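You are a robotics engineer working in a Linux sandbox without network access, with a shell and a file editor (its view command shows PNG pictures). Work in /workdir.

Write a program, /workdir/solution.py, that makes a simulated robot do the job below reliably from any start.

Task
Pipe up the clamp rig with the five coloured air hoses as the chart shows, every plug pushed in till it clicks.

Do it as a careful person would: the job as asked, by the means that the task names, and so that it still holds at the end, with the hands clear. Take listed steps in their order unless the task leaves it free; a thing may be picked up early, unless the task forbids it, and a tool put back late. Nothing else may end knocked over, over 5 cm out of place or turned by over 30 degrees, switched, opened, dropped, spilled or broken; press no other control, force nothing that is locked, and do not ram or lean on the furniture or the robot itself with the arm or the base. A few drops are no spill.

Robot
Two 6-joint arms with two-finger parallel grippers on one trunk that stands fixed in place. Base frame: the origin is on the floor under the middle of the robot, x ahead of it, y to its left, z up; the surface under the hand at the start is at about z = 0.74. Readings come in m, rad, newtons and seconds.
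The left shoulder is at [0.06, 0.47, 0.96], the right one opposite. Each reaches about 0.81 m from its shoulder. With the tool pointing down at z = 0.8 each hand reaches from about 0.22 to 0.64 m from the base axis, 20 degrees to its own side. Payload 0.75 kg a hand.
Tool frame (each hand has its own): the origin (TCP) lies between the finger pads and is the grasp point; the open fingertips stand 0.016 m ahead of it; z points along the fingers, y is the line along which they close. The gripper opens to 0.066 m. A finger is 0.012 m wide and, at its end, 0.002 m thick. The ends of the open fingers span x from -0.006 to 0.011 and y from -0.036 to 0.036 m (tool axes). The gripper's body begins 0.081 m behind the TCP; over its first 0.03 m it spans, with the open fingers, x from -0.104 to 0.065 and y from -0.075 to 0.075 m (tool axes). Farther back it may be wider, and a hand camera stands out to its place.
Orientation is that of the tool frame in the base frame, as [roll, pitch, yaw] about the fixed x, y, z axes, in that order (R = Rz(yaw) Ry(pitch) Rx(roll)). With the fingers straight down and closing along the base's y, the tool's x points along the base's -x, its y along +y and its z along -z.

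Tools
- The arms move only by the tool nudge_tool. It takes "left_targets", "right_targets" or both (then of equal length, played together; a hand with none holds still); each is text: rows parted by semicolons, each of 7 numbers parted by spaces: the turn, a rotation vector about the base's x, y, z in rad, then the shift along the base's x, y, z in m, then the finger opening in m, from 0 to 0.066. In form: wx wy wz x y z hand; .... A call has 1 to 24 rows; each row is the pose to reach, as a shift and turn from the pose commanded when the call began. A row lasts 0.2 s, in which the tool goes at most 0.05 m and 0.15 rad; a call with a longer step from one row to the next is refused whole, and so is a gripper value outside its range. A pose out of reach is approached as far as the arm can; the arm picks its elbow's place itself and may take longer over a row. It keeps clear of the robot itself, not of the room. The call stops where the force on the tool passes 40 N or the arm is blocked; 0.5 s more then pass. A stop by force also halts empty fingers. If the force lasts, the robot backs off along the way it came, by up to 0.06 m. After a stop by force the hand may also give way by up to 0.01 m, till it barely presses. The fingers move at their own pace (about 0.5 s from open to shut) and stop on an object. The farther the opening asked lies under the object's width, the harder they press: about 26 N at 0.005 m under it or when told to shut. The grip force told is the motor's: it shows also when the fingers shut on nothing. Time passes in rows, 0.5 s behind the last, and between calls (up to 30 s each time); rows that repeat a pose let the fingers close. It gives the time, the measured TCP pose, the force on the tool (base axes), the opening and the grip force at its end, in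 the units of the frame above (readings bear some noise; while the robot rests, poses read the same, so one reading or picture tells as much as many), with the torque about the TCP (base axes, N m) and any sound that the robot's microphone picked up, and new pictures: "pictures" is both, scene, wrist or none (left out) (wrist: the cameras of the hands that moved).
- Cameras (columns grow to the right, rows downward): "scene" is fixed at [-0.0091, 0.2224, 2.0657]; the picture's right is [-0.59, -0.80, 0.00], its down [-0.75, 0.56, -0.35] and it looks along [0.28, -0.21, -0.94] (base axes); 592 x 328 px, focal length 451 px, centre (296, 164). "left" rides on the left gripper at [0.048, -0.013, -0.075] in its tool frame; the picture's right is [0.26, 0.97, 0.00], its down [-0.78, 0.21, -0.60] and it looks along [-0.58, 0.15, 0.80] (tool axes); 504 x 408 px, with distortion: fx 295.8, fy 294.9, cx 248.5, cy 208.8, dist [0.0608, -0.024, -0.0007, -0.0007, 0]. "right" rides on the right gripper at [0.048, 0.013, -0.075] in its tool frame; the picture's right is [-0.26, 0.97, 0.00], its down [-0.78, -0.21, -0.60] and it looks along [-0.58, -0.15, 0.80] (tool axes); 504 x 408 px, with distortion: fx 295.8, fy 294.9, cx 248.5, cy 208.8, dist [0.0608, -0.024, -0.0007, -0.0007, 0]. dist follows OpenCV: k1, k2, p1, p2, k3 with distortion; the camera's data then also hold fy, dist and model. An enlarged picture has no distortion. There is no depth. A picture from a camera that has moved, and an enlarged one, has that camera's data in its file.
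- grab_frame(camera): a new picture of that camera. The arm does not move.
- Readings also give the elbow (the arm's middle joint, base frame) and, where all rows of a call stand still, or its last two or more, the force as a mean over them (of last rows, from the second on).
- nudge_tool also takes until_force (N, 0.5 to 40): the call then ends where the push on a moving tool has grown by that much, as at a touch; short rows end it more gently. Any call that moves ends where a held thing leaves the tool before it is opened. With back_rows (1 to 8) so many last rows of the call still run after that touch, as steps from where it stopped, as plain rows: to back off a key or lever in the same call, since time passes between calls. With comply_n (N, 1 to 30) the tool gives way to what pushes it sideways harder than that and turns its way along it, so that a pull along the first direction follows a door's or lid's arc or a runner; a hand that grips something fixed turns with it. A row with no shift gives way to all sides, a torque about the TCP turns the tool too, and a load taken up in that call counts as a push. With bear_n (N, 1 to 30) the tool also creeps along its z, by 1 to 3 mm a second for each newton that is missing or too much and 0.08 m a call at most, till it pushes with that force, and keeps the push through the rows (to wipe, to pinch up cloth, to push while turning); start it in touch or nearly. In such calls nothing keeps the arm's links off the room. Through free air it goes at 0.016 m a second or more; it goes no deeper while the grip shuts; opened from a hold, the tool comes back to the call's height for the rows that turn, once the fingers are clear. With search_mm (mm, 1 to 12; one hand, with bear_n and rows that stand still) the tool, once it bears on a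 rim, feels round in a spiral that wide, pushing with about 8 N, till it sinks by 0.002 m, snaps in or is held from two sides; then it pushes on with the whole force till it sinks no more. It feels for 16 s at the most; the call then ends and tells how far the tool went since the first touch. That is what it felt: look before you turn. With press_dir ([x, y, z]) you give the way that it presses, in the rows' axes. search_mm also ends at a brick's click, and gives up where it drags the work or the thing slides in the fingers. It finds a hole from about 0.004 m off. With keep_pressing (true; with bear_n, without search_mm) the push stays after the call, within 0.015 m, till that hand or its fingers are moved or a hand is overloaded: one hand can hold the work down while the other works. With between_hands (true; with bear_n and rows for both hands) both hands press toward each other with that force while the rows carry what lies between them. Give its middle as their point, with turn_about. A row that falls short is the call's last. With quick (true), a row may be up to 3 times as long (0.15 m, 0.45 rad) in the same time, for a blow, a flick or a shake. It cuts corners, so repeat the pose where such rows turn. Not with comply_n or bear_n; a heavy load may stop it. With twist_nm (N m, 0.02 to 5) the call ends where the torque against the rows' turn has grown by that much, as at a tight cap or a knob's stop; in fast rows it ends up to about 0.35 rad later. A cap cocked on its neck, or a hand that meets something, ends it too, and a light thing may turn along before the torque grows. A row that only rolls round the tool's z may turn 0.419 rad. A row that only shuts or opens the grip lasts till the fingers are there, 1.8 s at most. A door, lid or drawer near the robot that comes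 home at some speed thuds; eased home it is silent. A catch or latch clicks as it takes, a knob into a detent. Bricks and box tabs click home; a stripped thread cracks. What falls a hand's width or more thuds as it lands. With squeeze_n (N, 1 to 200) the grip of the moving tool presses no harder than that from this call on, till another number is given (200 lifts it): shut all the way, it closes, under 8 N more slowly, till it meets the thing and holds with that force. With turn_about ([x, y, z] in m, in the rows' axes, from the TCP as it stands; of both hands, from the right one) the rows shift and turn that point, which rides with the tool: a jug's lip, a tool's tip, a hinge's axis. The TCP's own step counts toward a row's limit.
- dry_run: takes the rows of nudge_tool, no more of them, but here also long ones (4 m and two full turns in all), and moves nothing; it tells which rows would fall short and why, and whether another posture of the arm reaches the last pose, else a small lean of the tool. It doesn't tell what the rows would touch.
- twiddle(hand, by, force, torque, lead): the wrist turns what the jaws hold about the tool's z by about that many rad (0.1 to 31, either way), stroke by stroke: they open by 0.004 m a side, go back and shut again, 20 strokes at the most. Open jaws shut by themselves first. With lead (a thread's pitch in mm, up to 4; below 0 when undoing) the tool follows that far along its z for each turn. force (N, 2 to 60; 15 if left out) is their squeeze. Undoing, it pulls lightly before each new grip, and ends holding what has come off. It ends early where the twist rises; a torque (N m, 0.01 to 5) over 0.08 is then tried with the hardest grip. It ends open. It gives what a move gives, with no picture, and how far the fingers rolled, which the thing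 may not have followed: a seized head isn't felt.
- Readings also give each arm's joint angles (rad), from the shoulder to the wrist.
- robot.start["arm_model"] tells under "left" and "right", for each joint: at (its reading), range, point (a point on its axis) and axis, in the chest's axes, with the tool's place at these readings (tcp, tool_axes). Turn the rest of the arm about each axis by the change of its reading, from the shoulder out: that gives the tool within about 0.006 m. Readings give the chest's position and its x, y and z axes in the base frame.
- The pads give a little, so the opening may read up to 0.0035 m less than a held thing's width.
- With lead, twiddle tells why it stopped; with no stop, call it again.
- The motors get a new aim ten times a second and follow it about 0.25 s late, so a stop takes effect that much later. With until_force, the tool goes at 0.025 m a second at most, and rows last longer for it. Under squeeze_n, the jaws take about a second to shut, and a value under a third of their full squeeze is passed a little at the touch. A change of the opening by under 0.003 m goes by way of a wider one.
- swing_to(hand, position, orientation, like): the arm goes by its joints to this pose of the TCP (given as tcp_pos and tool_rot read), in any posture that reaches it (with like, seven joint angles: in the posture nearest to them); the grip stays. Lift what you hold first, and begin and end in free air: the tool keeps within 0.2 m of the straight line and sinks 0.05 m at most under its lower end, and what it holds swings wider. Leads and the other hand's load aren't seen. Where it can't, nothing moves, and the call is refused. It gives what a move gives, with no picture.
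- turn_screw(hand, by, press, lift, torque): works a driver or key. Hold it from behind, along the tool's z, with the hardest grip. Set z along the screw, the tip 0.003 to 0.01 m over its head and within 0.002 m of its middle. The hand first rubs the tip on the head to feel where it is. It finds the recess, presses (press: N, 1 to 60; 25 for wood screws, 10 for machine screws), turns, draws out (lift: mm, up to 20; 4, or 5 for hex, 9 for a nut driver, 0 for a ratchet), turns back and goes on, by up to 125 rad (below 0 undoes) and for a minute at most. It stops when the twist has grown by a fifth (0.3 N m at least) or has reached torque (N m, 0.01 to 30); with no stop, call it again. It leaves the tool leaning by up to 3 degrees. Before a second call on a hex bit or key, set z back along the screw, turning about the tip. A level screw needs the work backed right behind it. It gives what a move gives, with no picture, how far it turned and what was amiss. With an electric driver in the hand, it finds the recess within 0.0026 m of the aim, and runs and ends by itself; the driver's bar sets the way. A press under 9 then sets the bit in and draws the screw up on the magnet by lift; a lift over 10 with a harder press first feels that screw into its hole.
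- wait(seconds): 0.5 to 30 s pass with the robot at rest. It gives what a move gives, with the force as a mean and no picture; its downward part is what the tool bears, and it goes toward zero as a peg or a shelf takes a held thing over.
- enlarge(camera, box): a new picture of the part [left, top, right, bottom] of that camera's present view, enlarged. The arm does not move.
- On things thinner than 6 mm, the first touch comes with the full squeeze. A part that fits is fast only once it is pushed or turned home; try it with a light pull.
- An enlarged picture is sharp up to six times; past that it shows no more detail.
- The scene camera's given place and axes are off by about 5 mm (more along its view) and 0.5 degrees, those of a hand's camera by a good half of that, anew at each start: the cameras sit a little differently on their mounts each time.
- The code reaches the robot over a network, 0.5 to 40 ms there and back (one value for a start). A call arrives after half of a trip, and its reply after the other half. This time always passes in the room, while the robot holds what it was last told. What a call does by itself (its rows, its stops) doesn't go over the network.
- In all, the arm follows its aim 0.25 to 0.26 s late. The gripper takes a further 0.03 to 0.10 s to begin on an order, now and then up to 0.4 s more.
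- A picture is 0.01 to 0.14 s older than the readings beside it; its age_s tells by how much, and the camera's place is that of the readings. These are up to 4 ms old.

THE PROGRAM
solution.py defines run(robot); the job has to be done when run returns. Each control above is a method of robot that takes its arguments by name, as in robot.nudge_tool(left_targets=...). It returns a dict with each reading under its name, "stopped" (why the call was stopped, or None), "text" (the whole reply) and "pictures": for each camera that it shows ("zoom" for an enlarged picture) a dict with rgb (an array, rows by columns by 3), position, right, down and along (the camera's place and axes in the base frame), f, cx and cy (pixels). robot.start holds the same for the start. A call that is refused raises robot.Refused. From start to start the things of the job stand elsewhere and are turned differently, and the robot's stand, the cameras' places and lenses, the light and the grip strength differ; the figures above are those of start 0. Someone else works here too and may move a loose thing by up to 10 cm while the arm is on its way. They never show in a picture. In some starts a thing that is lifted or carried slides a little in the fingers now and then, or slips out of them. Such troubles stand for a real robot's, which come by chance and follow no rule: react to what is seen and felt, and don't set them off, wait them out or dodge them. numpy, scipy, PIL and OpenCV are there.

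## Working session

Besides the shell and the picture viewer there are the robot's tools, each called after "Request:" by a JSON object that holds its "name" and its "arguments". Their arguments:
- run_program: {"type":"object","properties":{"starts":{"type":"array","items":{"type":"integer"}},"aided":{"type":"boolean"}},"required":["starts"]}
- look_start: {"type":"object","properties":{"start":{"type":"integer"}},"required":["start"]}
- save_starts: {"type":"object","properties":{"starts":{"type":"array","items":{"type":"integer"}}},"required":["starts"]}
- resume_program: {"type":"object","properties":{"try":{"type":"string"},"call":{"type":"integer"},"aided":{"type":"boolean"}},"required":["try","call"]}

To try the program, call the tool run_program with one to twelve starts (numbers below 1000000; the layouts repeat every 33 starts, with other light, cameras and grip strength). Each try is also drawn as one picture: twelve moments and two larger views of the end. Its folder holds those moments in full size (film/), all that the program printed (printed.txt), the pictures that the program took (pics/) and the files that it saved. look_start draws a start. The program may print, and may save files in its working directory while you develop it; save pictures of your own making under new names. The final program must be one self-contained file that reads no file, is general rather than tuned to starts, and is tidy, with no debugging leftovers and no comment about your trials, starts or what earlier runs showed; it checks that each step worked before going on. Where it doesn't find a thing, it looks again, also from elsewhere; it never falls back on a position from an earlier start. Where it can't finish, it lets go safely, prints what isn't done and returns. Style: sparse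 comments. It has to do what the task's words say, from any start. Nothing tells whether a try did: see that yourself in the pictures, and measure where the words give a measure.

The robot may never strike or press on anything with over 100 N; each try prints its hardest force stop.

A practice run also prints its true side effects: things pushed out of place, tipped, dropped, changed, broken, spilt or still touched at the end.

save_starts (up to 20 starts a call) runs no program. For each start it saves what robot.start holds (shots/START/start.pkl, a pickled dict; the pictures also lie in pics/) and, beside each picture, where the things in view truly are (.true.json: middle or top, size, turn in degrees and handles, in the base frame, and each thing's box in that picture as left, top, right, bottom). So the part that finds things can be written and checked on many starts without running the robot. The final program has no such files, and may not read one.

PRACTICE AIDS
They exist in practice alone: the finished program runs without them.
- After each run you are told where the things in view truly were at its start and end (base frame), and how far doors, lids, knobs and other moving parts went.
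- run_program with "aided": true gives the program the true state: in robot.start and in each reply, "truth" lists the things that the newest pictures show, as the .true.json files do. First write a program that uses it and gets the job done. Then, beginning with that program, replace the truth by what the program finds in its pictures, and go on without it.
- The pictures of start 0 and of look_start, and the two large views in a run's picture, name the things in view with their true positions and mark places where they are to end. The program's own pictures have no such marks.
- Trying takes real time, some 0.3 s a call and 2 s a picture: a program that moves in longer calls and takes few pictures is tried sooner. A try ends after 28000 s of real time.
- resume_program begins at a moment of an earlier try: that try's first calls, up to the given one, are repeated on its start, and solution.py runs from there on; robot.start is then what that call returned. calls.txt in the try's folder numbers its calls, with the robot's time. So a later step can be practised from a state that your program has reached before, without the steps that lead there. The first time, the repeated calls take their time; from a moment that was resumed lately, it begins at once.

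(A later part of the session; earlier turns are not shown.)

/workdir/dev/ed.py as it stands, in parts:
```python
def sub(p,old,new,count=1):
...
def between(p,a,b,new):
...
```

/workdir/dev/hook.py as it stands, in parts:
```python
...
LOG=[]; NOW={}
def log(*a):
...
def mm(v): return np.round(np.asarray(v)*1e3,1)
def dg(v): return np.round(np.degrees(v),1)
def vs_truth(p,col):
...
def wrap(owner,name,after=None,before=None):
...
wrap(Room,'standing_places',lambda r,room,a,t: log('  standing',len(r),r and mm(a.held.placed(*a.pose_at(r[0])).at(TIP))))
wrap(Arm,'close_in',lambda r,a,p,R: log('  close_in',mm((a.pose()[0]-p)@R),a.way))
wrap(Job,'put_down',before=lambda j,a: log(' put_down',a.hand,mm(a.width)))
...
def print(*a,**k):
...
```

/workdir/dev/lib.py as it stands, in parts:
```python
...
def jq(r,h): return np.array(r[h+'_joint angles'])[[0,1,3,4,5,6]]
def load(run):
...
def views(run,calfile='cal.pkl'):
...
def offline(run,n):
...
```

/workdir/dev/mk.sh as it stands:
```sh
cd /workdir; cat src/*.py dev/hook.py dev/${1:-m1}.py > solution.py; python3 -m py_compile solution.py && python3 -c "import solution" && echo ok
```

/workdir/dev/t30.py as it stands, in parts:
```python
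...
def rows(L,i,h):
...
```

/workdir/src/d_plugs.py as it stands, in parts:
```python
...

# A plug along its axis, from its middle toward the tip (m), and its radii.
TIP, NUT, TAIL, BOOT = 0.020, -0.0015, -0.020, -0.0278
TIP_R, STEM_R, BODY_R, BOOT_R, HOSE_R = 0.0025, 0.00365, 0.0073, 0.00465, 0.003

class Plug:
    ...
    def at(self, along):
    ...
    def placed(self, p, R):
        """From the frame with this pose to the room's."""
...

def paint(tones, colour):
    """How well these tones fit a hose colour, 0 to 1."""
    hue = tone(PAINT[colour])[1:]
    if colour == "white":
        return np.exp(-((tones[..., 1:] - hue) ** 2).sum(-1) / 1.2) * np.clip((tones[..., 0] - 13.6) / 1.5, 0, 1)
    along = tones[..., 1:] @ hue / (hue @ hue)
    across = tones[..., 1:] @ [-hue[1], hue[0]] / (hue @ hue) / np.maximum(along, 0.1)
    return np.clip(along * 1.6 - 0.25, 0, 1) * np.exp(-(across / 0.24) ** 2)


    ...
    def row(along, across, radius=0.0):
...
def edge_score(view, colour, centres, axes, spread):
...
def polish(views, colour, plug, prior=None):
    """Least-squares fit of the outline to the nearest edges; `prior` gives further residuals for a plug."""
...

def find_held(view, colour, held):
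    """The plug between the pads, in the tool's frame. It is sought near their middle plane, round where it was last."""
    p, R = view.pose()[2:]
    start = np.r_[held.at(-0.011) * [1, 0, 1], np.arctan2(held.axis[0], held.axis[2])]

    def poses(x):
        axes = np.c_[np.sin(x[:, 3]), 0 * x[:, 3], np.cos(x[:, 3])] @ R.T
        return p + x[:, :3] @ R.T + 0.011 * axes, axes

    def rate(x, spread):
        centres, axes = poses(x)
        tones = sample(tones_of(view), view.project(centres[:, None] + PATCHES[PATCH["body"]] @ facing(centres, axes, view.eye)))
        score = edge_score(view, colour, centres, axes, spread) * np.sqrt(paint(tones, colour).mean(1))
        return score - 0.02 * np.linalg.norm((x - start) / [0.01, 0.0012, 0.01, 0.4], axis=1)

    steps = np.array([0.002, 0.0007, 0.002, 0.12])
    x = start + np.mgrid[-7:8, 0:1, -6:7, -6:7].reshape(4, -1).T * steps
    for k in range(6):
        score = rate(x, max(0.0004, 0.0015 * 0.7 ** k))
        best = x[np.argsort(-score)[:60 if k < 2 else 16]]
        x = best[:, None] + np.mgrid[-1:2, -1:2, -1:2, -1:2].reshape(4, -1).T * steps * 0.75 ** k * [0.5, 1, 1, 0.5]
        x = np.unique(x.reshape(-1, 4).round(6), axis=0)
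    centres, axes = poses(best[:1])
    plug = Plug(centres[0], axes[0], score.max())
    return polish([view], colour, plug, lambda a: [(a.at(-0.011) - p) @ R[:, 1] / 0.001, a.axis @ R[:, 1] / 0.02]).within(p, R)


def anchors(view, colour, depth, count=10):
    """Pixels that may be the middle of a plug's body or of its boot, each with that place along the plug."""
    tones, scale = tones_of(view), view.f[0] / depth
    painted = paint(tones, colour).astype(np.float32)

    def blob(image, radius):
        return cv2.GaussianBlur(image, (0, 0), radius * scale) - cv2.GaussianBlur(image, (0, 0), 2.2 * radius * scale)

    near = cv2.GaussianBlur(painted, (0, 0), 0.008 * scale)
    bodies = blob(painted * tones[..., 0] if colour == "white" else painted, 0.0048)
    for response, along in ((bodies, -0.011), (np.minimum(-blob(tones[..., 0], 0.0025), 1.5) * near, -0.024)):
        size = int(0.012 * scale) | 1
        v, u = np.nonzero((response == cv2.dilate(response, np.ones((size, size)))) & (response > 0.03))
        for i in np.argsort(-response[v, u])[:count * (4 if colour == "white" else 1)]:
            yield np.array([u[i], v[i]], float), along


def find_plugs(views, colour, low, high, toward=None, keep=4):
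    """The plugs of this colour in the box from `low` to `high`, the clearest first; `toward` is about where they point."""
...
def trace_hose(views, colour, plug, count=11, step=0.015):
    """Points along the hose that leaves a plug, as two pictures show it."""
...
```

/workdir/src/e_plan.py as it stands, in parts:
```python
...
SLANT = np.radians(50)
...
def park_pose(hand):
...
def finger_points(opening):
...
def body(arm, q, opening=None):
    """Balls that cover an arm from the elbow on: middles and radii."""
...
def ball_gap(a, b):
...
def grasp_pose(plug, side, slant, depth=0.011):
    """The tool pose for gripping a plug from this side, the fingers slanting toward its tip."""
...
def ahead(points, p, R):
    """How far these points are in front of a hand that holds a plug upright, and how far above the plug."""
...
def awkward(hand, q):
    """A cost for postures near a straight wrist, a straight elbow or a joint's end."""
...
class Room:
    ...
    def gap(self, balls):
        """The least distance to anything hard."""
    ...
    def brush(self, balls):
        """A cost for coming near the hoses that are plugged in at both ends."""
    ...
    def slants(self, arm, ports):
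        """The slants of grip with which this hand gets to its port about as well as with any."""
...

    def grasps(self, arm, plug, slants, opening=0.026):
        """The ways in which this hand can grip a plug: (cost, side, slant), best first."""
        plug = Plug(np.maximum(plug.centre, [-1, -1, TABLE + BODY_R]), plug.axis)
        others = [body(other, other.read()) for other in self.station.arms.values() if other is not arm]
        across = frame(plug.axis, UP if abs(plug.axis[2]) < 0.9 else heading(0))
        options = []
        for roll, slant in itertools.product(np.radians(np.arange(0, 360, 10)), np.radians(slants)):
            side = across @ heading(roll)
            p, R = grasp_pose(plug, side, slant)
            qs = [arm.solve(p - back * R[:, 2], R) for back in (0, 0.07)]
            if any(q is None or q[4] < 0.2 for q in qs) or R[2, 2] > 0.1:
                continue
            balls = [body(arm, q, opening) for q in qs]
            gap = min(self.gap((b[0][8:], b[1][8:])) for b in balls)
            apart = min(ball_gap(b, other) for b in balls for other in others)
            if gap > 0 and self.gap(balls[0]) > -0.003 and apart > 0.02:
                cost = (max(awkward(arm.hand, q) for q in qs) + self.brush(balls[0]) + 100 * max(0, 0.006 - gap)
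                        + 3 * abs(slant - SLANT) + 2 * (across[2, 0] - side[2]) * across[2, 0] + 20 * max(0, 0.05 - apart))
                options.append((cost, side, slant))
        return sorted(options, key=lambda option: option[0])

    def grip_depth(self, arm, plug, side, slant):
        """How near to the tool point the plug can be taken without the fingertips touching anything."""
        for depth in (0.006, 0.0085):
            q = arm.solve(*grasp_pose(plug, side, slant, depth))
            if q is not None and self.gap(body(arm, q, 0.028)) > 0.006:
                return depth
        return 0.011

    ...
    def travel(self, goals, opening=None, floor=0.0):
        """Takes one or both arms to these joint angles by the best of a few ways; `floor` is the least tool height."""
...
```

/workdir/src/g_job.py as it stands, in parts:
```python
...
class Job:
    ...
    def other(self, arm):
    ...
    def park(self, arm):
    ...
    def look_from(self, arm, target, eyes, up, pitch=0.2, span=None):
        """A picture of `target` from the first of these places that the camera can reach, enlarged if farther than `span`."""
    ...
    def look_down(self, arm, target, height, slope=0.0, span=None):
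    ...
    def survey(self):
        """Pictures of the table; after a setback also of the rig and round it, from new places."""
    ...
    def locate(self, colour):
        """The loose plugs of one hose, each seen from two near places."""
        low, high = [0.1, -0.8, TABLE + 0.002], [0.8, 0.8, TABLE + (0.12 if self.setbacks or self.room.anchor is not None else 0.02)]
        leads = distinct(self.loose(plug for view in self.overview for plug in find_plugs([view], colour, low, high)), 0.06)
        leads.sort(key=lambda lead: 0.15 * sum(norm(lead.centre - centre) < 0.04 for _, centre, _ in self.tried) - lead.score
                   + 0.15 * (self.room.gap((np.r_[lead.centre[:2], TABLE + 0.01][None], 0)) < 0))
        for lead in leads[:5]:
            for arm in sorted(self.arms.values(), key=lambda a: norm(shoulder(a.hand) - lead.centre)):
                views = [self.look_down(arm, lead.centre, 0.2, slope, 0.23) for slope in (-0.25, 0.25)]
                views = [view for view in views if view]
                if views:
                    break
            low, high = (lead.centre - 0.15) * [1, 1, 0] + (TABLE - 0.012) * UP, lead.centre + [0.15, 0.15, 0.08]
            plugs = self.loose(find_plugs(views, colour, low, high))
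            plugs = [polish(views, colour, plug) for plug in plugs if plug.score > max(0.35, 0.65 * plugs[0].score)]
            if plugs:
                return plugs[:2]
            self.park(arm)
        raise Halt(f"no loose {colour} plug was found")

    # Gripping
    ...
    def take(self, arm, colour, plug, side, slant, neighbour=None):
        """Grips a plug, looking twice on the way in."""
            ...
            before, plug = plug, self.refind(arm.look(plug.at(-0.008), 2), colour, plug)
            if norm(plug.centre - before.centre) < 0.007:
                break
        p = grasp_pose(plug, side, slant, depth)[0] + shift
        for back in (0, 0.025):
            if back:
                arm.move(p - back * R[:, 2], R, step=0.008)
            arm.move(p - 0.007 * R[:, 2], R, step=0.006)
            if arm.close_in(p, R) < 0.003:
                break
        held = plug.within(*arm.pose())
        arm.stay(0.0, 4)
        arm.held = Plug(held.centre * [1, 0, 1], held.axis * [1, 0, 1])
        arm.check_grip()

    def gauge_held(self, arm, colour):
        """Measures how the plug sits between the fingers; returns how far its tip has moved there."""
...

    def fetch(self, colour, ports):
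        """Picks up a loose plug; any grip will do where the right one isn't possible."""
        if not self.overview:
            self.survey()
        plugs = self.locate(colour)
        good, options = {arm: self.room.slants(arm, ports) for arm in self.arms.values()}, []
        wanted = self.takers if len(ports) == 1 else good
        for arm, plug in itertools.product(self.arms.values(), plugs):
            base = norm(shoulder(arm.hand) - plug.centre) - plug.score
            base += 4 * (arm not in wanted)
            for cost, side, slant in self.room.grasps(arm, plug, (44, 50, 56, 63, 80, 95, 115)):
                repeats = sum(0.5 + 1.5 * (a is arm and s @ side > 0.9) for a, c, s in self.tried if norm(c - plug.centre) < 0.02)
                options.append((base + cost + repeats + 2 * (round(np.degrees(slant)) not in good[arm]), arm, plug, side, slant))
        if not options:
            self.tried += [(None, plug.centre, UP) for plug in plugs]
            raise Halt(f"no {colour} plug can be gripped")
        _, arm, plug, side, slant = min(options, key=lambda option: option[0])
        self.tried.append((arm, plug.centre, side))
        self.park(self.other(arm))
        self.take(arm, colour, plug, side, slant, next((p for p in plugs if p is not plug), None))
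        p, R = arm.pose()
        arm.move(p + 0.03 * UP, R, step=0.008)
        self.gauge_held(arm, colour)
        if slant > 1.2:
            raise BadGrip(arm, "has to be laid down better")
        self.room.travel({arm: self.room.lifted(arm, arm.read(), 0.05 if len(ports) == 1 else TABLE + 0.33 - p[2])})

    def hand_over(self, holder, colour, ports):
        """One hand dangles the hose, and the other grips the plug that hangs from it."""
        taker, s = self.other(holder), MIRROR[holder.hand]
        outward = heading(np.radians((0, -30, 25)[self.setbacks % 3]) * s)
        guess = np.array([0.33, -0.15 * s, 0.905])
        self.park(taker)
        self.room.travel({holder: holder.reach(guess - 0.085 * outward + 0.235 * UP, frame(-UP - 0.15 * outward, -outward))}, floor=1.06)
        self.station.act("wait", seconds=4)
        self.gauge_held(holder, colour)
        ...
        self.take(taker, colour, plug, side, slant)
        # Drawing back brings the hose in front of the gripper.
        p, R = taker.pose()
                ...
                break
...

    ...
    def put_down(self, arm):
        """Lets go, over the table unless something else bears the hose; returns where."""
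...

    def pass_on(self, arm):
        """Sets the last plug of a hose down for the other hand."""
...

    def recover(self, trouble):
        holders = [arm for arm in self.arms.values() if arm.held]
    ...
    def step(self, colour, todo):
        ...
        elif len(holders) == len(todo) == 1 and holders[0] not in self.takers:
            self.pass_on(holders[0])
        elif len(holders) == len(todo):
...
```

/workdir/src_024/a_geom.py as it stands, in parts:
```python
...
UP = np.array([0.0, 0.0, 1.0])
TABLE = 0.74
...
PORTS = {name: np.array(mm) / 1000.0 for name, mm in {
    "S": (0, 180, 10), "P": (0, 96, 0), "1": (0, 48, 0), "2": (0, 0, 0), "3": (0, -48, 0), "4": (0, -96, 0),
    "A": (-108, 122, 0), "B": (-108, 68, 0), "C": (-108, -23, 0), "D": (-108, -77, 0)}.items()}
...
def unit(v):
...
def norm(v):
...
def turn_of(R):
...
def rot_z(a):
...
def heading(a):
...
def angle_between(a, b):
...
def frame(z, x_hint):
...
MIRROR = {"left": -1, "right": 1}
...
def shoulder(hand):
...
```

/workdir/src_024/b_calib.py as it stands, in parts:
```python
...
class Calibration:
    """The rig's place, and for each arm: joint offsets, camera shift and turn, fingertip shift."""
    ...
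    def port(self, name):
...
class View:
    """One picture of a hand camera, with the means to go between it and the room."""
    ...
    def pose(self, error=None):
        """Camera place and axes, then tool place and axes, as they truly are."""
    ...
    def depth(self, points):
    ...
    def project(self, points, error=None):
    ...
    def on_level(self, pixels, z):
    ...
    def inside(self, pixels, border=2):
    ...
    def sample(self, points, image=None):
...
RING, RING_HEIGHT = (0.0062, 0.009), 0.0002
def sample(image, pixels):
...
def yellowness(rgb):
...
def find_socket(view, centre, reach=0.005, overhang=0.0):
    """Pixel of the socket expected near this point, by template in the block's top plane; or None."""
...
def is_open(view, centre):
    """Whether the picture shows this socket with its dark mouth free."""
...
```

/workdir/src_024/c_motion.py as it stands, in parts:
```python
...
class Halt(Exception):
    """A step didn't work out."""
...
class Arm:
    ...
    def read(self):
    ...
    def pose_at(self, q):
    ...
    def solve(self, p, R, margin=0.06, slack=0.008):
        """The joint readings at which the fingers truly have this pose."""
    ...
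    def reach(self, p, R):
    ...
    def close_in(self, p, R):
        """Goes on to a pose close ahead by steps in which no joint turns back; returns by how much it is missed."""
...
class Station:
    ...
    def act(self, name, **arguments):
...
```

```bash
cd /workdir && cat dev/ed.py && cp -r src src_026 && cat > /tmp/e1.py <<'E'
exec(open('/workdir/dev/ed.py').read())
between('src/b_calib.py','def is_open','def peak_offset','''def is_open(view, centre):
    """Whether the picture shows this socket's whole brass ring round a dark mouth."""
    pixel = find_socket(view, centre, 0.008)
    if pixel is None:
        return False
    circle = np.array([heading(a) for a in np.arange(12) * np.pi / 6])
    mouth, ring = (view.sample(view.on_level([pixel], centre[2]) + r * circle) for r in (0.002, np.mean(RING)))
    return np.median(mouth) < 0.55 * np.median(ring.max(1)) and yellowness(ring).min() > 0.2 and ring.max(1).min() > 0.5 * ring.max()


''')
E
python3 /tmp/e1.py; grep -n "^RING" src/*.py; cat > dev/t65.py <<'E'
exec(open('/workdir/dev/lib.py').read())
import re
res=[]
for run in ('026_start12','026_start6','026_start10','026_start1','026_start2','026_start9','024_start17','024_start30','024_start0'):
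    L,cal,V=views(run+'/' if 0 else run+'[!0-9]*' if 0 else run) if run!='026_start1' else (None,None,None)
    if L is None: continue
    d=sorted(glob.glob(f'runs/{run}*'))[-1]
    S=sorted((int(re.search(r'state(\d+)',f)[1]),pickle.load(open(f,'rb'))['seated']) for f in glob.glob(d+'/state*.pkl'))
    ever={}
    for n,s in S:
        for p in s: ever.setdefault(p,n)
    for k,v in V.items():
        if L[k][0]!='grab_frame' or v.depth(cal.port('2'))<0.2: continue
        for p in PORTS:
            c=cal.port(p)
            if not v.inside(v.project(c[None])).all(): continue
            px=find_socket(v,c,0.008)
            if px is None: continue
            circle=np.array([heading(a) for a in np.arange(12)*np.pi/6])
            mouth,ring=(v.sample(v.on_level([px],c[2])+r*circle) for r in (0.002,np.mean(RING)))
            st='in' if k>=ever.get(p,1e9) else 'open' if k<ever.get(p,1e9)-32 else '?'
            res.append((st,np.median(mouth)/np.median(ring.max(1)),yellowness(ring).min(),ring.max(1).min()/ring.max(),is_open(v,c),run,k,p))
for st in ('open','in'):
    A=np.array([r[1:5] for r in res if r[0]==st],float); print(st,len(A),A[:,3].mean()); print(np.percentile(A[:,:3],[2,10,50,90,98],axis=0).round(2))
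print([(r[5:],np.round(r[1:4],2)) for r in res if r[0]=='in' and (r[4] or r[1]<0.55 and r[2]>0.1)][:20])
E
python3 dev/t65.py
```

```text
def sub(p,old,new,count=1):
    p='/workdir/'+p; s=open(p).read(); assert old in s,(p,old); open(p,'w').write(s.replace(old,new,count))
def between(p,a,b,new):
    p='/workdir/'+p; s=open(p).read(); i=s.index(a); j=s.index(b,i) if b else len(s); open(p,'w').write(s[:i]+new+s[j:])
src/b_calib.py:109:RING, RING_HEIGHT = (0.0062, 0.009), 0.0002
open 1535 0.6
[[0.18 0.01 0.27]
 [0.25 0.09 0.74]
 [0.3  0.24 0.88]
 [0.49 0.47 0.94]
 [0.65 0.56 0.96]]
in 380 0.015789473684210527
[[ 0.35 -0.02  0.22]
 [ 0.6  -0.01  0.31]
 [ 0.92  0.02  0.47]
 [ 1.35  0.06  0.67]
 [ 1.55  0.12  0.8 ]]
[(('026_start12', 745, '4'), array([0.38, 0.12, 0.86], dtype=float32)), (('026_start12', 750, '4'), array([0.31, 0.48, 0.89], dtype=float32)), (('026_start12', 752, '4'), array([0.27, 0.39, 0.91], dtype=float32)), (('026_start12', 766, '4'), array([0.27, 0.37, 0.92], dtype=float32)), (('026_start12', 770, '4'), array([0.27, 0.43, 0.93], dtype=float32)), (('026_start12', 772, '4'), array([0.29, 0.47, 0.88], dtype=float32)), (('026_start12', 801, '4'), array([0.38, 0.11, 0.89], dtype=float32)), (('026_start12', 808, '4'), array([0.29, 0.51, 0.93], dtype=float32))]
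```

```bash
cd /workdir && cat > /tmp/e1.py <<'E'
exec(open('/workdir/dev/ed.py').read())
sub('src/b_calib.py','''    return np.median(mouth) < 0.55 * np.median(ring.max(1)) and yellowness(ring).min() > 0.2 and ring.max(1).min() > 0.5 * ring.max()
''','''    level = ring.max(1)
    return np.median(mouth) < 0.5 * np.median(level) and level.min() > 0.7 * level.max() and yellowness(ring).min() > 0.07
''')
E
python3 /tmp/e1.py; sed -i "s/if r\[0\]=='in' and (r\[4\] or r\[1\]<0.55 and r\[2\]>0.1)/if r[0]=='in' and not (r[5]=='026_start12' and r[6]>737) and (r[4] or r[1]<0.55 and r[3]>0.5)/" dev/t65.py; python3 dev/t65.py | grep -v "^ \[\|^\[\["; cat > dev/t66.py <<'E'
exec(open('/workdir/dev/lib.py').read())
import re
D=[]
for d in sorted(glob.glob('runs/02[3-6]*')):
    run=d[5:]; col=None; prev={}; rows=[]
    for l in open(d+'/log.txt'):
        m=re.search(r"== \('\w+', \['(\w+)'",l)
        if m: col=m[1]
        m=re.search(r"take (\w+) side",l)
        if m: hand=m[1]
        m=re.search(r"took tip \[(.*?)\] slant (\S+)",l)
        if m: prev[hand]=(np.array(m[1].split(),float)/1e3,np.radians(float(m[2])))
        m=re.search(r"^\[(\d+)\]\s+held (\w+) tip \[(.*?)\] slant (\S+) y \S+ s=(\S+) ",l)
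        if m and m[2] in prev:
            now=(np.array(m[3].split(),float)/1e3,np.radians(float(m[4])))
            if col=='white' or float(m[5])<0.5: rows.append((int(m[1]),col,prev[m[2]],now))
            if float(m[5])>0.5: prev[m[2]]=now
    f=open(d+'/log.pkl','rb'); L=[]
    while True:
        try: L.append(pickle.load(f))
        except EOFError: break
    cal=Calibration(); cal.rig,cal.error,cal.mount,gain=pickle.load(open(d+'/cal.pkl','rb'))[:4]
    for k,col,p,now in rows:
        st=[r for _,_,r in L[:k+1] if 'left_tcp_pos' in r][-1]; h=L[k][1]['camera']
        v=View(cal,h,L[k][2]['pictures']['zoom'],jq(st,h),st[h+'_width'],gain[h]); v.truth=[t for t in L[k][2].get('truth',[]) if t['name']==col+' hose plug']
        D.append((run,k,col,p,now,v))
pickle.dump(D,open('dev/heldset.pkl','wb')); print(len(D))
E
python3 dev/t66.py; ls -la dev/heldset.pkl
```

```text
open 1535 0.8501628664495114
in 380 0.021052631578947368
[(('024_start30', 451, '3'), array([0.46, 0.07, 0.52], dtype=float32))]Traceback (most recent call last):
  File "/workdir/dev/t66.py", line 25, in <module>
    v=View(cal,h,L[k][2]['pictures']['zoom'],jq(st,h),st[h+'_width'],gain[h]); v.truth=[t for t in L[k][2].get('truth',[]) if t['name']==col+' hose plug']
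                 ~~~~~~~~~~~~~~~~~~~^^^^^^^^
KeyError: 'zoom'
ls: cannot access 'dev/heldset.pkl': No such file or directory
```

```bash
cd /workdir && sed -i "s/L\[k\]\[2\]\['pictures'\]\['zoom'\]/list(L[k][2]['pictures'].values())[0]/" dev/t66.py && python3 dev/t66.py && cat > dev/t67.py <<'E'
exec(open('/workdir/dev/lib.py').read())
D=pickle.load(open('dev/heldset.pkl','rb')); part=int(sys.argv[1]); out=[]
src=open('src/d_plugs.py').read(); i=src.index('def find_held'); j=src.index('def anchors')
V={'old':src[i:j],'lift':src[i:j].replace('paint(tones, colour)','paint(tones + [1.5, 0, 0], colour)')}
F={}
for n,s in V.items(): exec(s); F[n]=find_held
for run,k,col,(tip,sl),now,v in D[part::2]:
    if col!='white': continue
    ax=np.array([np.sin(sl),0,np.cos(sl)]); prior=Plug(tip-TIP*ax,ax); row=[]
    for n,f in F.items():
        p=f(v,col,prior); w=p.placed(*v.pose()[2:])
        t=min(v.truth,key=lambda t:norm(w.centre-t['centre'])) if v.truth else None
        row.append((p.score,norm(p.at(TIP)-tip)*1e3,norm(w.centre-t['centre'])*1e3 if t else np.nan,np.degrees(np.arccos(-w.axis[2]))-t['tilt'] if t else np.nan))
    out.append((run,k,np.array(row)))
pickle.dump(out,open(f'/tmp/h{part}.pkl','wb'))
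E
python3 dev/t67.py 0 & python3 dev/t67.py 1; wait; python3 - <<'E'
import pickle,numpy as np
np.set_printoptions(precision=2,suppress=True,linewidth=200)
O=pickle.load(open('/tmp/h0.pkl','rb'))+pickle.load(open('/tmp/h1.pkl','rb'))
A=np.array([o[2] for o in O]); print(A.shape); print(np.nanpercentile(np.abs(A),[5,50,95],axis=0).reshape(3,-1))
for r,k,a in O:
    if abs(a[0,1]-a[1,1])>3 or a[1,0]<0.42 or a[1,2]>12: print(r,k,a.ravel())
E
```

```text
353
(325, 2, 4)
[[0.52 0.14 1.59 0.17 0.6  0.15 1.59 0.15]
 [0.68 1.49 3.9  1.63 0.73 1.52 3.9  1.55]
 [0.81 8.2  9.78 7.28 0.81 8.08 9.76 7.28]]
023_start3 623 [ 0.65 10.7   7.85 -6.88  0.73  6.73  6.33  0.05]
024_start0 387 [ 0.8   0.43 13.8  -2.45  0.8   0.43 13.8  -2.45]
024_start0 405 [ 0.76  0.6  16.6  -0.81  0.76  0.6  16.6  -0.81]
024_start22 518 [ 0.63  0.12  4.21 -6.2   0.76  3.4   2.23 -2.43]
026_start6 521 [ 0.39 32.78 20.1  30.44  0.67  1.68  2.87  0.15]
023_start3 557 [ 0.41 20.61 19.84 10.13  0.63  0.89  6.74  0.08]
024_start0 383 [ 0.79  2.42 12.19 -1.86  0.79  2.42 12.19 -1.86]
024_start0 429 [ 0.77  0.69 15.45 -1.82  0.8   0.69 15.45 -1.82]
024_start17 712 [ 0.52 12.65  4.04 -2.1   0.54 18.45 10.07 22.27]
025_start22 326 [ 0.61  4.1   2.82 -2.35  0.73  0.16  4.27 -8.42]
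025_start27 250 [ 0.8   3.22  5.29 -6.41  0.81  0.09  4.81 -2.69]
```

```bash
cd /workdir && cat > /tmp/e2.py <<'E'
exec(open('/workdir/dev/ed.py').read())
sub('src/d_plugs.py','''        score = edge_score(view, colour, centres, axes, spread) * np.sqrt(paint(tones, colour).mean(1))
''','''        score = edge_score(view, colour, centres, axes, spread) * np.sqrt(paint(tones + HAND_SHADOW, colour).mean(1))
''')
sub('src/d_plugs.py','''

# A plug along its axis''','''
HAND_SHADOW = np.array([1.5, 0, 0])

# A plug along its axis''')
between('src/e_plan.py','    def grasps(','    def grip_depth','''    def grasps(self, arm, plug, slants, other, hose=None):
        """The ways in which this hand can grip a plug, clear of the other arm's balls: (cost, side, slant)."""
        plug = Plug(np.maximum(plug.centre, [-1, -1, TABLE + BODY_R]), plug.axis)
        across = frame(plug.axis, UP if abs(plug.axis[2]) < 0.9 else heading(0))
        options = []
        for roll, slant in itertools.product(np.radians(np.arange(0, 360, 10)), np.radians(slants)):
            side = across @ heading(roll)
            p, R = grasp_pose(plug, side, slant)
            qs = [arm.solve(p - back * R[:, 2], R) for back in (0, 0.07)]
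            if any(q is None or q[4] < 0.2 for q in qs) or R[2, 2] > 0.1:
                continue
            balls = [body(arm, q, 0.026) for q in qs]
            fingers, rest = (min(self.gap((b[0][part], b[1][part])) for b in balls) for part in (slice(8, 48), slice(48, None)))
            apart = min(ball_gap(b, other) for b in balls)
            if min(fingers, rest) > 0 and self.gap(balls[0]) > -0.003 and apart > 0.02:
                cost = (max(awkward(arm.hand, q) for q in qs) + self.brush(balls[0]) + 3 * abs(slant - SLANT)
                        + 100 * max(0, 0.006 - fingers, 0.012 - rest) + 20 * max(0, 0.05 - apart))
                if hose is None:
                    cost += 2 * (across[2, 0] - side[2]) * across[2, 0]
                else:
                    cost += 80 * max(0, 0.008 - ahead(hose[-4:], p, R)[0].min()) + 0.5 * (across[2, 0] - side[2]) * across[2, 0]
                options.append((cost, side, slant))
        return options

''')
sub('src/g_job.py','''        """The loose plugs of one hose, each seen from two near places."""''','''        """Yields loose plugs of one hose, place by place, with the two near pictures that show them."""''')
sub('src/g_job.py','''                return plugs[:2]
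            self.park(arm)
        raise Halt(f"no loose {colour} plug was found")
''','''                yield plugs[:2], views
            self.park(arm)
''')
sub('src/g_job.py','''            if arm.close_in(p, R) < 0.003:
                break
''','''            if norm(p - arm.pose()[0]) > 0.015:
                raise Halt(f"something is in the way to the {colour} plug")
            if arm.close_in(p, R) < 0.003:
                break
''')
between('src/g_job.py','    def fetch(','        self.tried.append((arm, plug.centre, side))','''    def fetch(self, colour, ports):
        """Picks up a loose plug; any grip will do where the right one isn't possible."""
        if not self.overview:
            self.survey()
        good, options = {arm: self.room.slants(arm, ports) for arm in self.arms.values()}, []
        wanted = self.takers if len(ports) == 1 else good
        for plugs, views in self.locate(colour):
            for arm, plug in itertools.product(self.arms.values(), plugs):
                base = norm(shoulder(arm.hand) - plug.centre) - plug.score + 4 * (arm not in wanted)
                hose = trace_hose(views, colour, plug) if plug.axis[2] < -0.5 else None
                parked = body(self.other(arm), self.other(arm).solve(*park_pose(self.other(arm).hand)))
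                for cost, side, slant in self.room.grasps(arm, plug, (44, 50, 56, 63, 80, 95, 115), parked, hose):
                    cost += sum(0.5 + 1.5 * (a is arm and s @ side > 0.9) for a, c, s in self.tried if norm(c - plug.centre) < 0.02)
                    options.append((base + cost + 2 * (round(np.degrees(slant)) not in good[arm]), arm, plug, side, slant))
            if options:
                break
            self.tried += [(None, plug.centre, UP) for plug in plugs]
        else:
            raise Halt(f"no loose {colour} plug was found that can be gripped")
        _, arm, plug, side, slant = min(options, key=lambda option: option[0])
''')
between('src/g_job.py','    def hand_over(','        # Drawing back brings','''    def find_hanging(self, arm, colour, guess):
        """The plug that hangs near this point, and its hose."""
        s = -MIRROR[arm.hand]
        low, high = guess - [0.15, 0.15, 0.1], guess + [0.13, 0.13, 0.17]
        for aim in guess + np.array([(0, 0, 0), (-0.07, -0.05 * s, 0.03), (-0.02, 0.06 * s, 0.06)]):
            views = []
            for bearings in ((150, 140, 160), (108, 118, 128)):
                eyes = [aim + d * heading(np.radians(b) * s) + h * UP for h in (0.06, 0.03) for d in (0.23, 0.27) for b in bearings]
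                views.append(self.look_from(arm, aim, eyes, -UP, 0.12))
            views = [view for view in views if view]
            plugs = [plug for toward in (-UP, None) for plug in find_plugs(views, colour, low, high, toward)]
            rated = [(plug.score + 0.15 * (plug.axis[2] < -0.4), plug) for plug in plugs if plug.centre[2] > low[2]]
            rating, plug = max(rated, key=lambda pair: pair[0], default=(0, None))
            if rating > 0.4:
                plug = polish(views, colour, plug)
                return plug, trace_hose(views, colour, plug)
        raise Halt(f"the hanging {colour} plug wasn't found")

    def hanging_grasp(self, taker, plug, hose, ports, holder_q):
        """The best way to grip a hanging plug: (cost, side, slant)."""
        facing = heading(np.radians(-120) * MIRROR[taker.hand])
        options = self.room.grasps(taker, plug, self.room.slants(taker, ports), body(self.other(taker), holder_q), hose)
        return min(((cost + 0.5 * angle_between(side, facing), side, slant) for cost, side, slant in options),
                   key=lambda option: option[0], default=(np.inf, None, None))

    def better_hang(self, holder, plug, hose, ports, place, cost):
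        """Joint angles at which the hose, turned about the vertical, is easier to take over, and where its plug then is; or None."""
        (p, R), best = holder.pose(), None
        for angle, pivot in itertools.product(np.radians(range(-180, 180, 30)), (place, plug.centre)):
            T = rot_z(angle)
            shift = (pivot - T @ plug.centre) * [1, 1, 0]
            q = holder.solve(T @ p + shift, T @ R, 0.2)
            if q is not None and q[4] > 0.2 and self.room.gap(body(holder, q)) > 0.03:
                turned = plug.placed(shift, T)
                total = self.hanging_grasp(self.other(holder), turned, hose @ T.T + shift, ports, q)[0] + 0.7 + 0.3 * abs(angle)
                if total < cost:
                    best, cost = (q, turned.centre), total
        return best

    def hand_over(self, holder, colour, ports):
        """One hand dangles the hose, and the other grips the plug that hangs from it."""
        taker, s = self.other(holder), MIRROR[holder.hand]
        outward = heading(np.radians((0, -30, 25)[self.setbacks % 3]) * s)
        place = np.array([0.33, -0.15 * s, 0.905])
        hang = holder.reach(place - 0.085 * outward + 0.235 * UP, frame(-UP - 0.15 * outward, -outward)), place
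        for last in (False, True):
            self.park(taker)
            self.room.travel({holder: hang[0]}, floor=1.06)
            self.station.act("wait", seconds=4)
            self.gauge_held(holder, colour)
            plug, hose = self.find_hanging(taker, colour, hang[1])
            cost, side, slant = self.hanging_grasp(taker, plug, hose, ports, holder.read())
            hang = not last and cost > 2 and self.better_hang(holder, plug, hose, ports, place, cost)
            if not hang:
                break
        if cost > 3.5 + 0.3 * self.setbacks:
            raise Halt(f"the hanging {colour} plug can't be gripped")
        self.take(taker, colour, plug, side, slant)
''')
between('src/g_job.py','    def pass_on(','    def recover','''    def pass_on(self, arm, colour):
        """Sets the last plug of a hose down for the other hand."""
        self.gauge_held(arm, colour)
        spot = self.put_down(arm)
        self.park(arm)
        spot += 0.04 * unit((self.room.anchor - spot) * [1, 1, 0])
        views = [self.look_down(self.other(arm), spot, 0.24, slope) for slope in (-0.2, 0.2)]
        self.overview = [view for view in views if view]

''')
sub('src/g_job.py','self.pass_on(holders[0])','self.pass_on(holders[0], colour)')
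sub('dev/hook.py',"wrap(Arm,'close_in'","""wrap(Job,'better_hang',lambda r,j,h,p,ho,po,pl,c: log('  better_hang cost',round(c,2),r and (np.round(r[0],2),mm(r[1]))))
wrap(Job,'find_hanging',lambda r,j,a,col,g: (log('  hanging',vs_truth(r[0],col)),pickle.dump((r[0].centre,r[0].axis,r[1]),open(f'hang{len(LOG)-1}.pkl','wb'))))
wrap(Job,'take',before=lambda j,*a: log('  cost',NOW.pop('cost',None)))
wrap(Job,'hanging_grasp',lambda r,*a: NOW.update(cost=round(r[0],2)))
wrap(Arm,'close_in'""")
E
python3 /tmp/e2.py; python3 - <<'E'
exec(open('/workdir/dev/lib.py').read())
print(len(finger_points(0.02)))
E
cat > dev/t68.py <<'E'
exec(open('/workdir/dev/lib.py').read())
import re
# replay hand-overs offline: detection + choice
def go(run,only=None):
    L,cal,V=views(run); d=glob.glob('runs/'+run)[0]
    for l in open(d+'/log.txt'):
        m=re.search(r"^\[(\d+)\] == \('hand_over', \['(\w+)', \['(.)', '(.)'\]",l)
        if not m: continue
        n=int(m[1]); col=m[2]; ports=[m[3],m[4]]
        if only and n not in only: continue
        job=offline(run,n); job.room.hose=col; job.ports=ports
        holder=[a for a in job.arms.values() if a.held][0]; taker=job.other(holder); s=MIRROR[holder.hand]
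        ks=[k for k in V if k>n and L[k][0]=='grab_frame'][:2]; vs=[V[k] for k in ks]
        job.station.state=[r for _,_,r in L[:ks[1]] if 'left_tcp_pos' in r][-1]
        guess=np.array([0.33,-0.15*s,0.905]); low,high=guess-[0.15,0.15,0.1],guess+[0.13,0.13,0.17]
        plugs=[p for t in (-UP,None) for p in find_plugs(vs,col,low,high,t)]
        rated=[(p.score+0.15*(p.axis[2]<-0.4),p) for p in plugs if p.centre[2]>low[2]]
        r,p=max(rated,key=lambda x:x[0],default=(0,None))
        T=[t for v in vs for t in v.truth if t['name']==col+' hose plug']
        if p is None: print(run,n,col,'none'); continue
        e=min([norm(p.centre-t['centre']) for t in T],default=-1); out=f"{run} {n} {col} r={r:.2f} e={e*1e3:.0f} tilt {dg(np.arccos(-p.axis[2])):.0f}"
        if r>0.4 or e<0.015:
            p=polish(vs,col,p); hose=trace_hose(vs,col,p); t=time.time()
            c=job.hanging_grasp(taker,p,hose,ports,holder.read())[0]; out+=f" cost {c:.1f}"
            if c>2:
                b=job.better_hang(holder,p,hose,ports,guess,c)
                if b:
                    (p0,R0),(p1,R1)=holder.pose(),holder.pose_at(b[0]); T=R1@R0.T; sh=p1-T@p0
                    g=job.hanging_grasp(taker,p.placed(sh,T),hose@T.T+sh,ports,b[0])
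                    out+=f" -> turn {dg(turn_of(T)[2]):.0f} holder {mm(p1).round()} cost {g[0]:.1f} side {g[1].round(2)} {time.time()-t:.0f}s"
        print(out,flush=True)
for a in sys.argv[1:]:
    run,_,only=a.partition(':'); go(run,only and [int(x) for x in only.split(',')])
E
(python3 dev/t68.py 026_start10 > /tmp/a.txt &  python3 dev/t68.py 026_start2 026_start4 026_start9 > /tmp/b.txt; wait); cat /tmp/a.txt /tmp/b.txt
```

```text
48
026_start10 60 red r=0.16 e=99 tilt 81
026_start10 68 red none
026_start10 76 red r=0.24 e=13 tilt 84 cost inf -> turn 60 holder [ 225. -222. 1140.] cost 0.5 side [-0.6   0.63  0.5 ] 9s
026_start10 124 red r=0.17 e=90 tilt 78
026_start10 132 red r=0.15 e=33 tilt 102
026_start10 140 red r=0.32 e=12 tilt 83 cost inf -> turn 60 holder [ 243. -226. 1139.] cost 0.6 side [-0.61  0.47  0.64] 8s
026_start10 194 red r=0.16 e=188 tilt 74
026_start10 202 red none
026_start10 210 red r=0.17 e=24 tilt 71
026_start10 258 red none
026_start10 299 blue r=0.80 e=24 tilt 14 cost 0.6
026_start10 417 yellow r=0.70 e=10 tilt 14 cost 0.1
026_start10 507 green r=0.71 e=15 tilt 16 cost 0.2
026_start10 596 white r=0.50 e=12 tilt 14 cost 0.4
026_start10 769 red r=0.17 e=28 tilt 104
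026_start10 777 red r=0.29 e=16 tilt 81
026_start10 826 red r=0.17 e=37 tilt 72
026_start10 834 red r=0.16 e=50 tilt 73
026_start2 102 red r=0.16 e=249 tilt 74
026_start2 110 red r=0.42 e=8 tilt 24 cost 1.1
026_start2 196 blue r=0.74 e=6 tilt 16 cost 0.6
026_start2 286 yellow r=0.71 e=5 tilt 14 cost 0.5
026_start2 407 green r=0.67 e=8 tilt 9 cost 0.3
026_start2 490 white r=0.52 e=6 tilt 13 cost 0.5
026_start4 59 red r=0.74 e=7 tilt 16 cost 0.2
026_start4 145 blue r=0.88 e=2 tilt 9 cost 0.4
026_start4 235 yellow r=0.75 e=7 tilt 14 cost 0.8
026_start4 317 green r=0.73 e=7 tilt 15 cost 0.2
026_start4 396 white r=0.60 e=7 tilt 14 cost 0.3
026_start9 63 red r=0.72 e=3 tilt 14 cost 0.1
026_start9 205 blue r=0.83 e=3 tilt 14 cost 0.1
026_start9 288 yellow r=0.80 e=4 tilt 14 cost 0.2
026_start9 450 green r=0.73 e=3 tilt 17 cost 0.2
026_start9 531 white r=0.62 e=2 tilt 8 cost 0.9
```

```bash
cd /workdir && grep -n "\.grasps(" src/*.py | cut -c1-140; sh dev/mk.sh m1
```

```text
src/g_job.py:256:                for cost, side, slant in self.room.grasps(arm, plug, (44, 50, 56, 63, 80, 95, 115), parked, hose):
src/g_job.py:296:        options = self.room.grasps(taker, plug, self.room.slants(taker, ports), body(self.other(taker), holder_q), hose)
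ok
```

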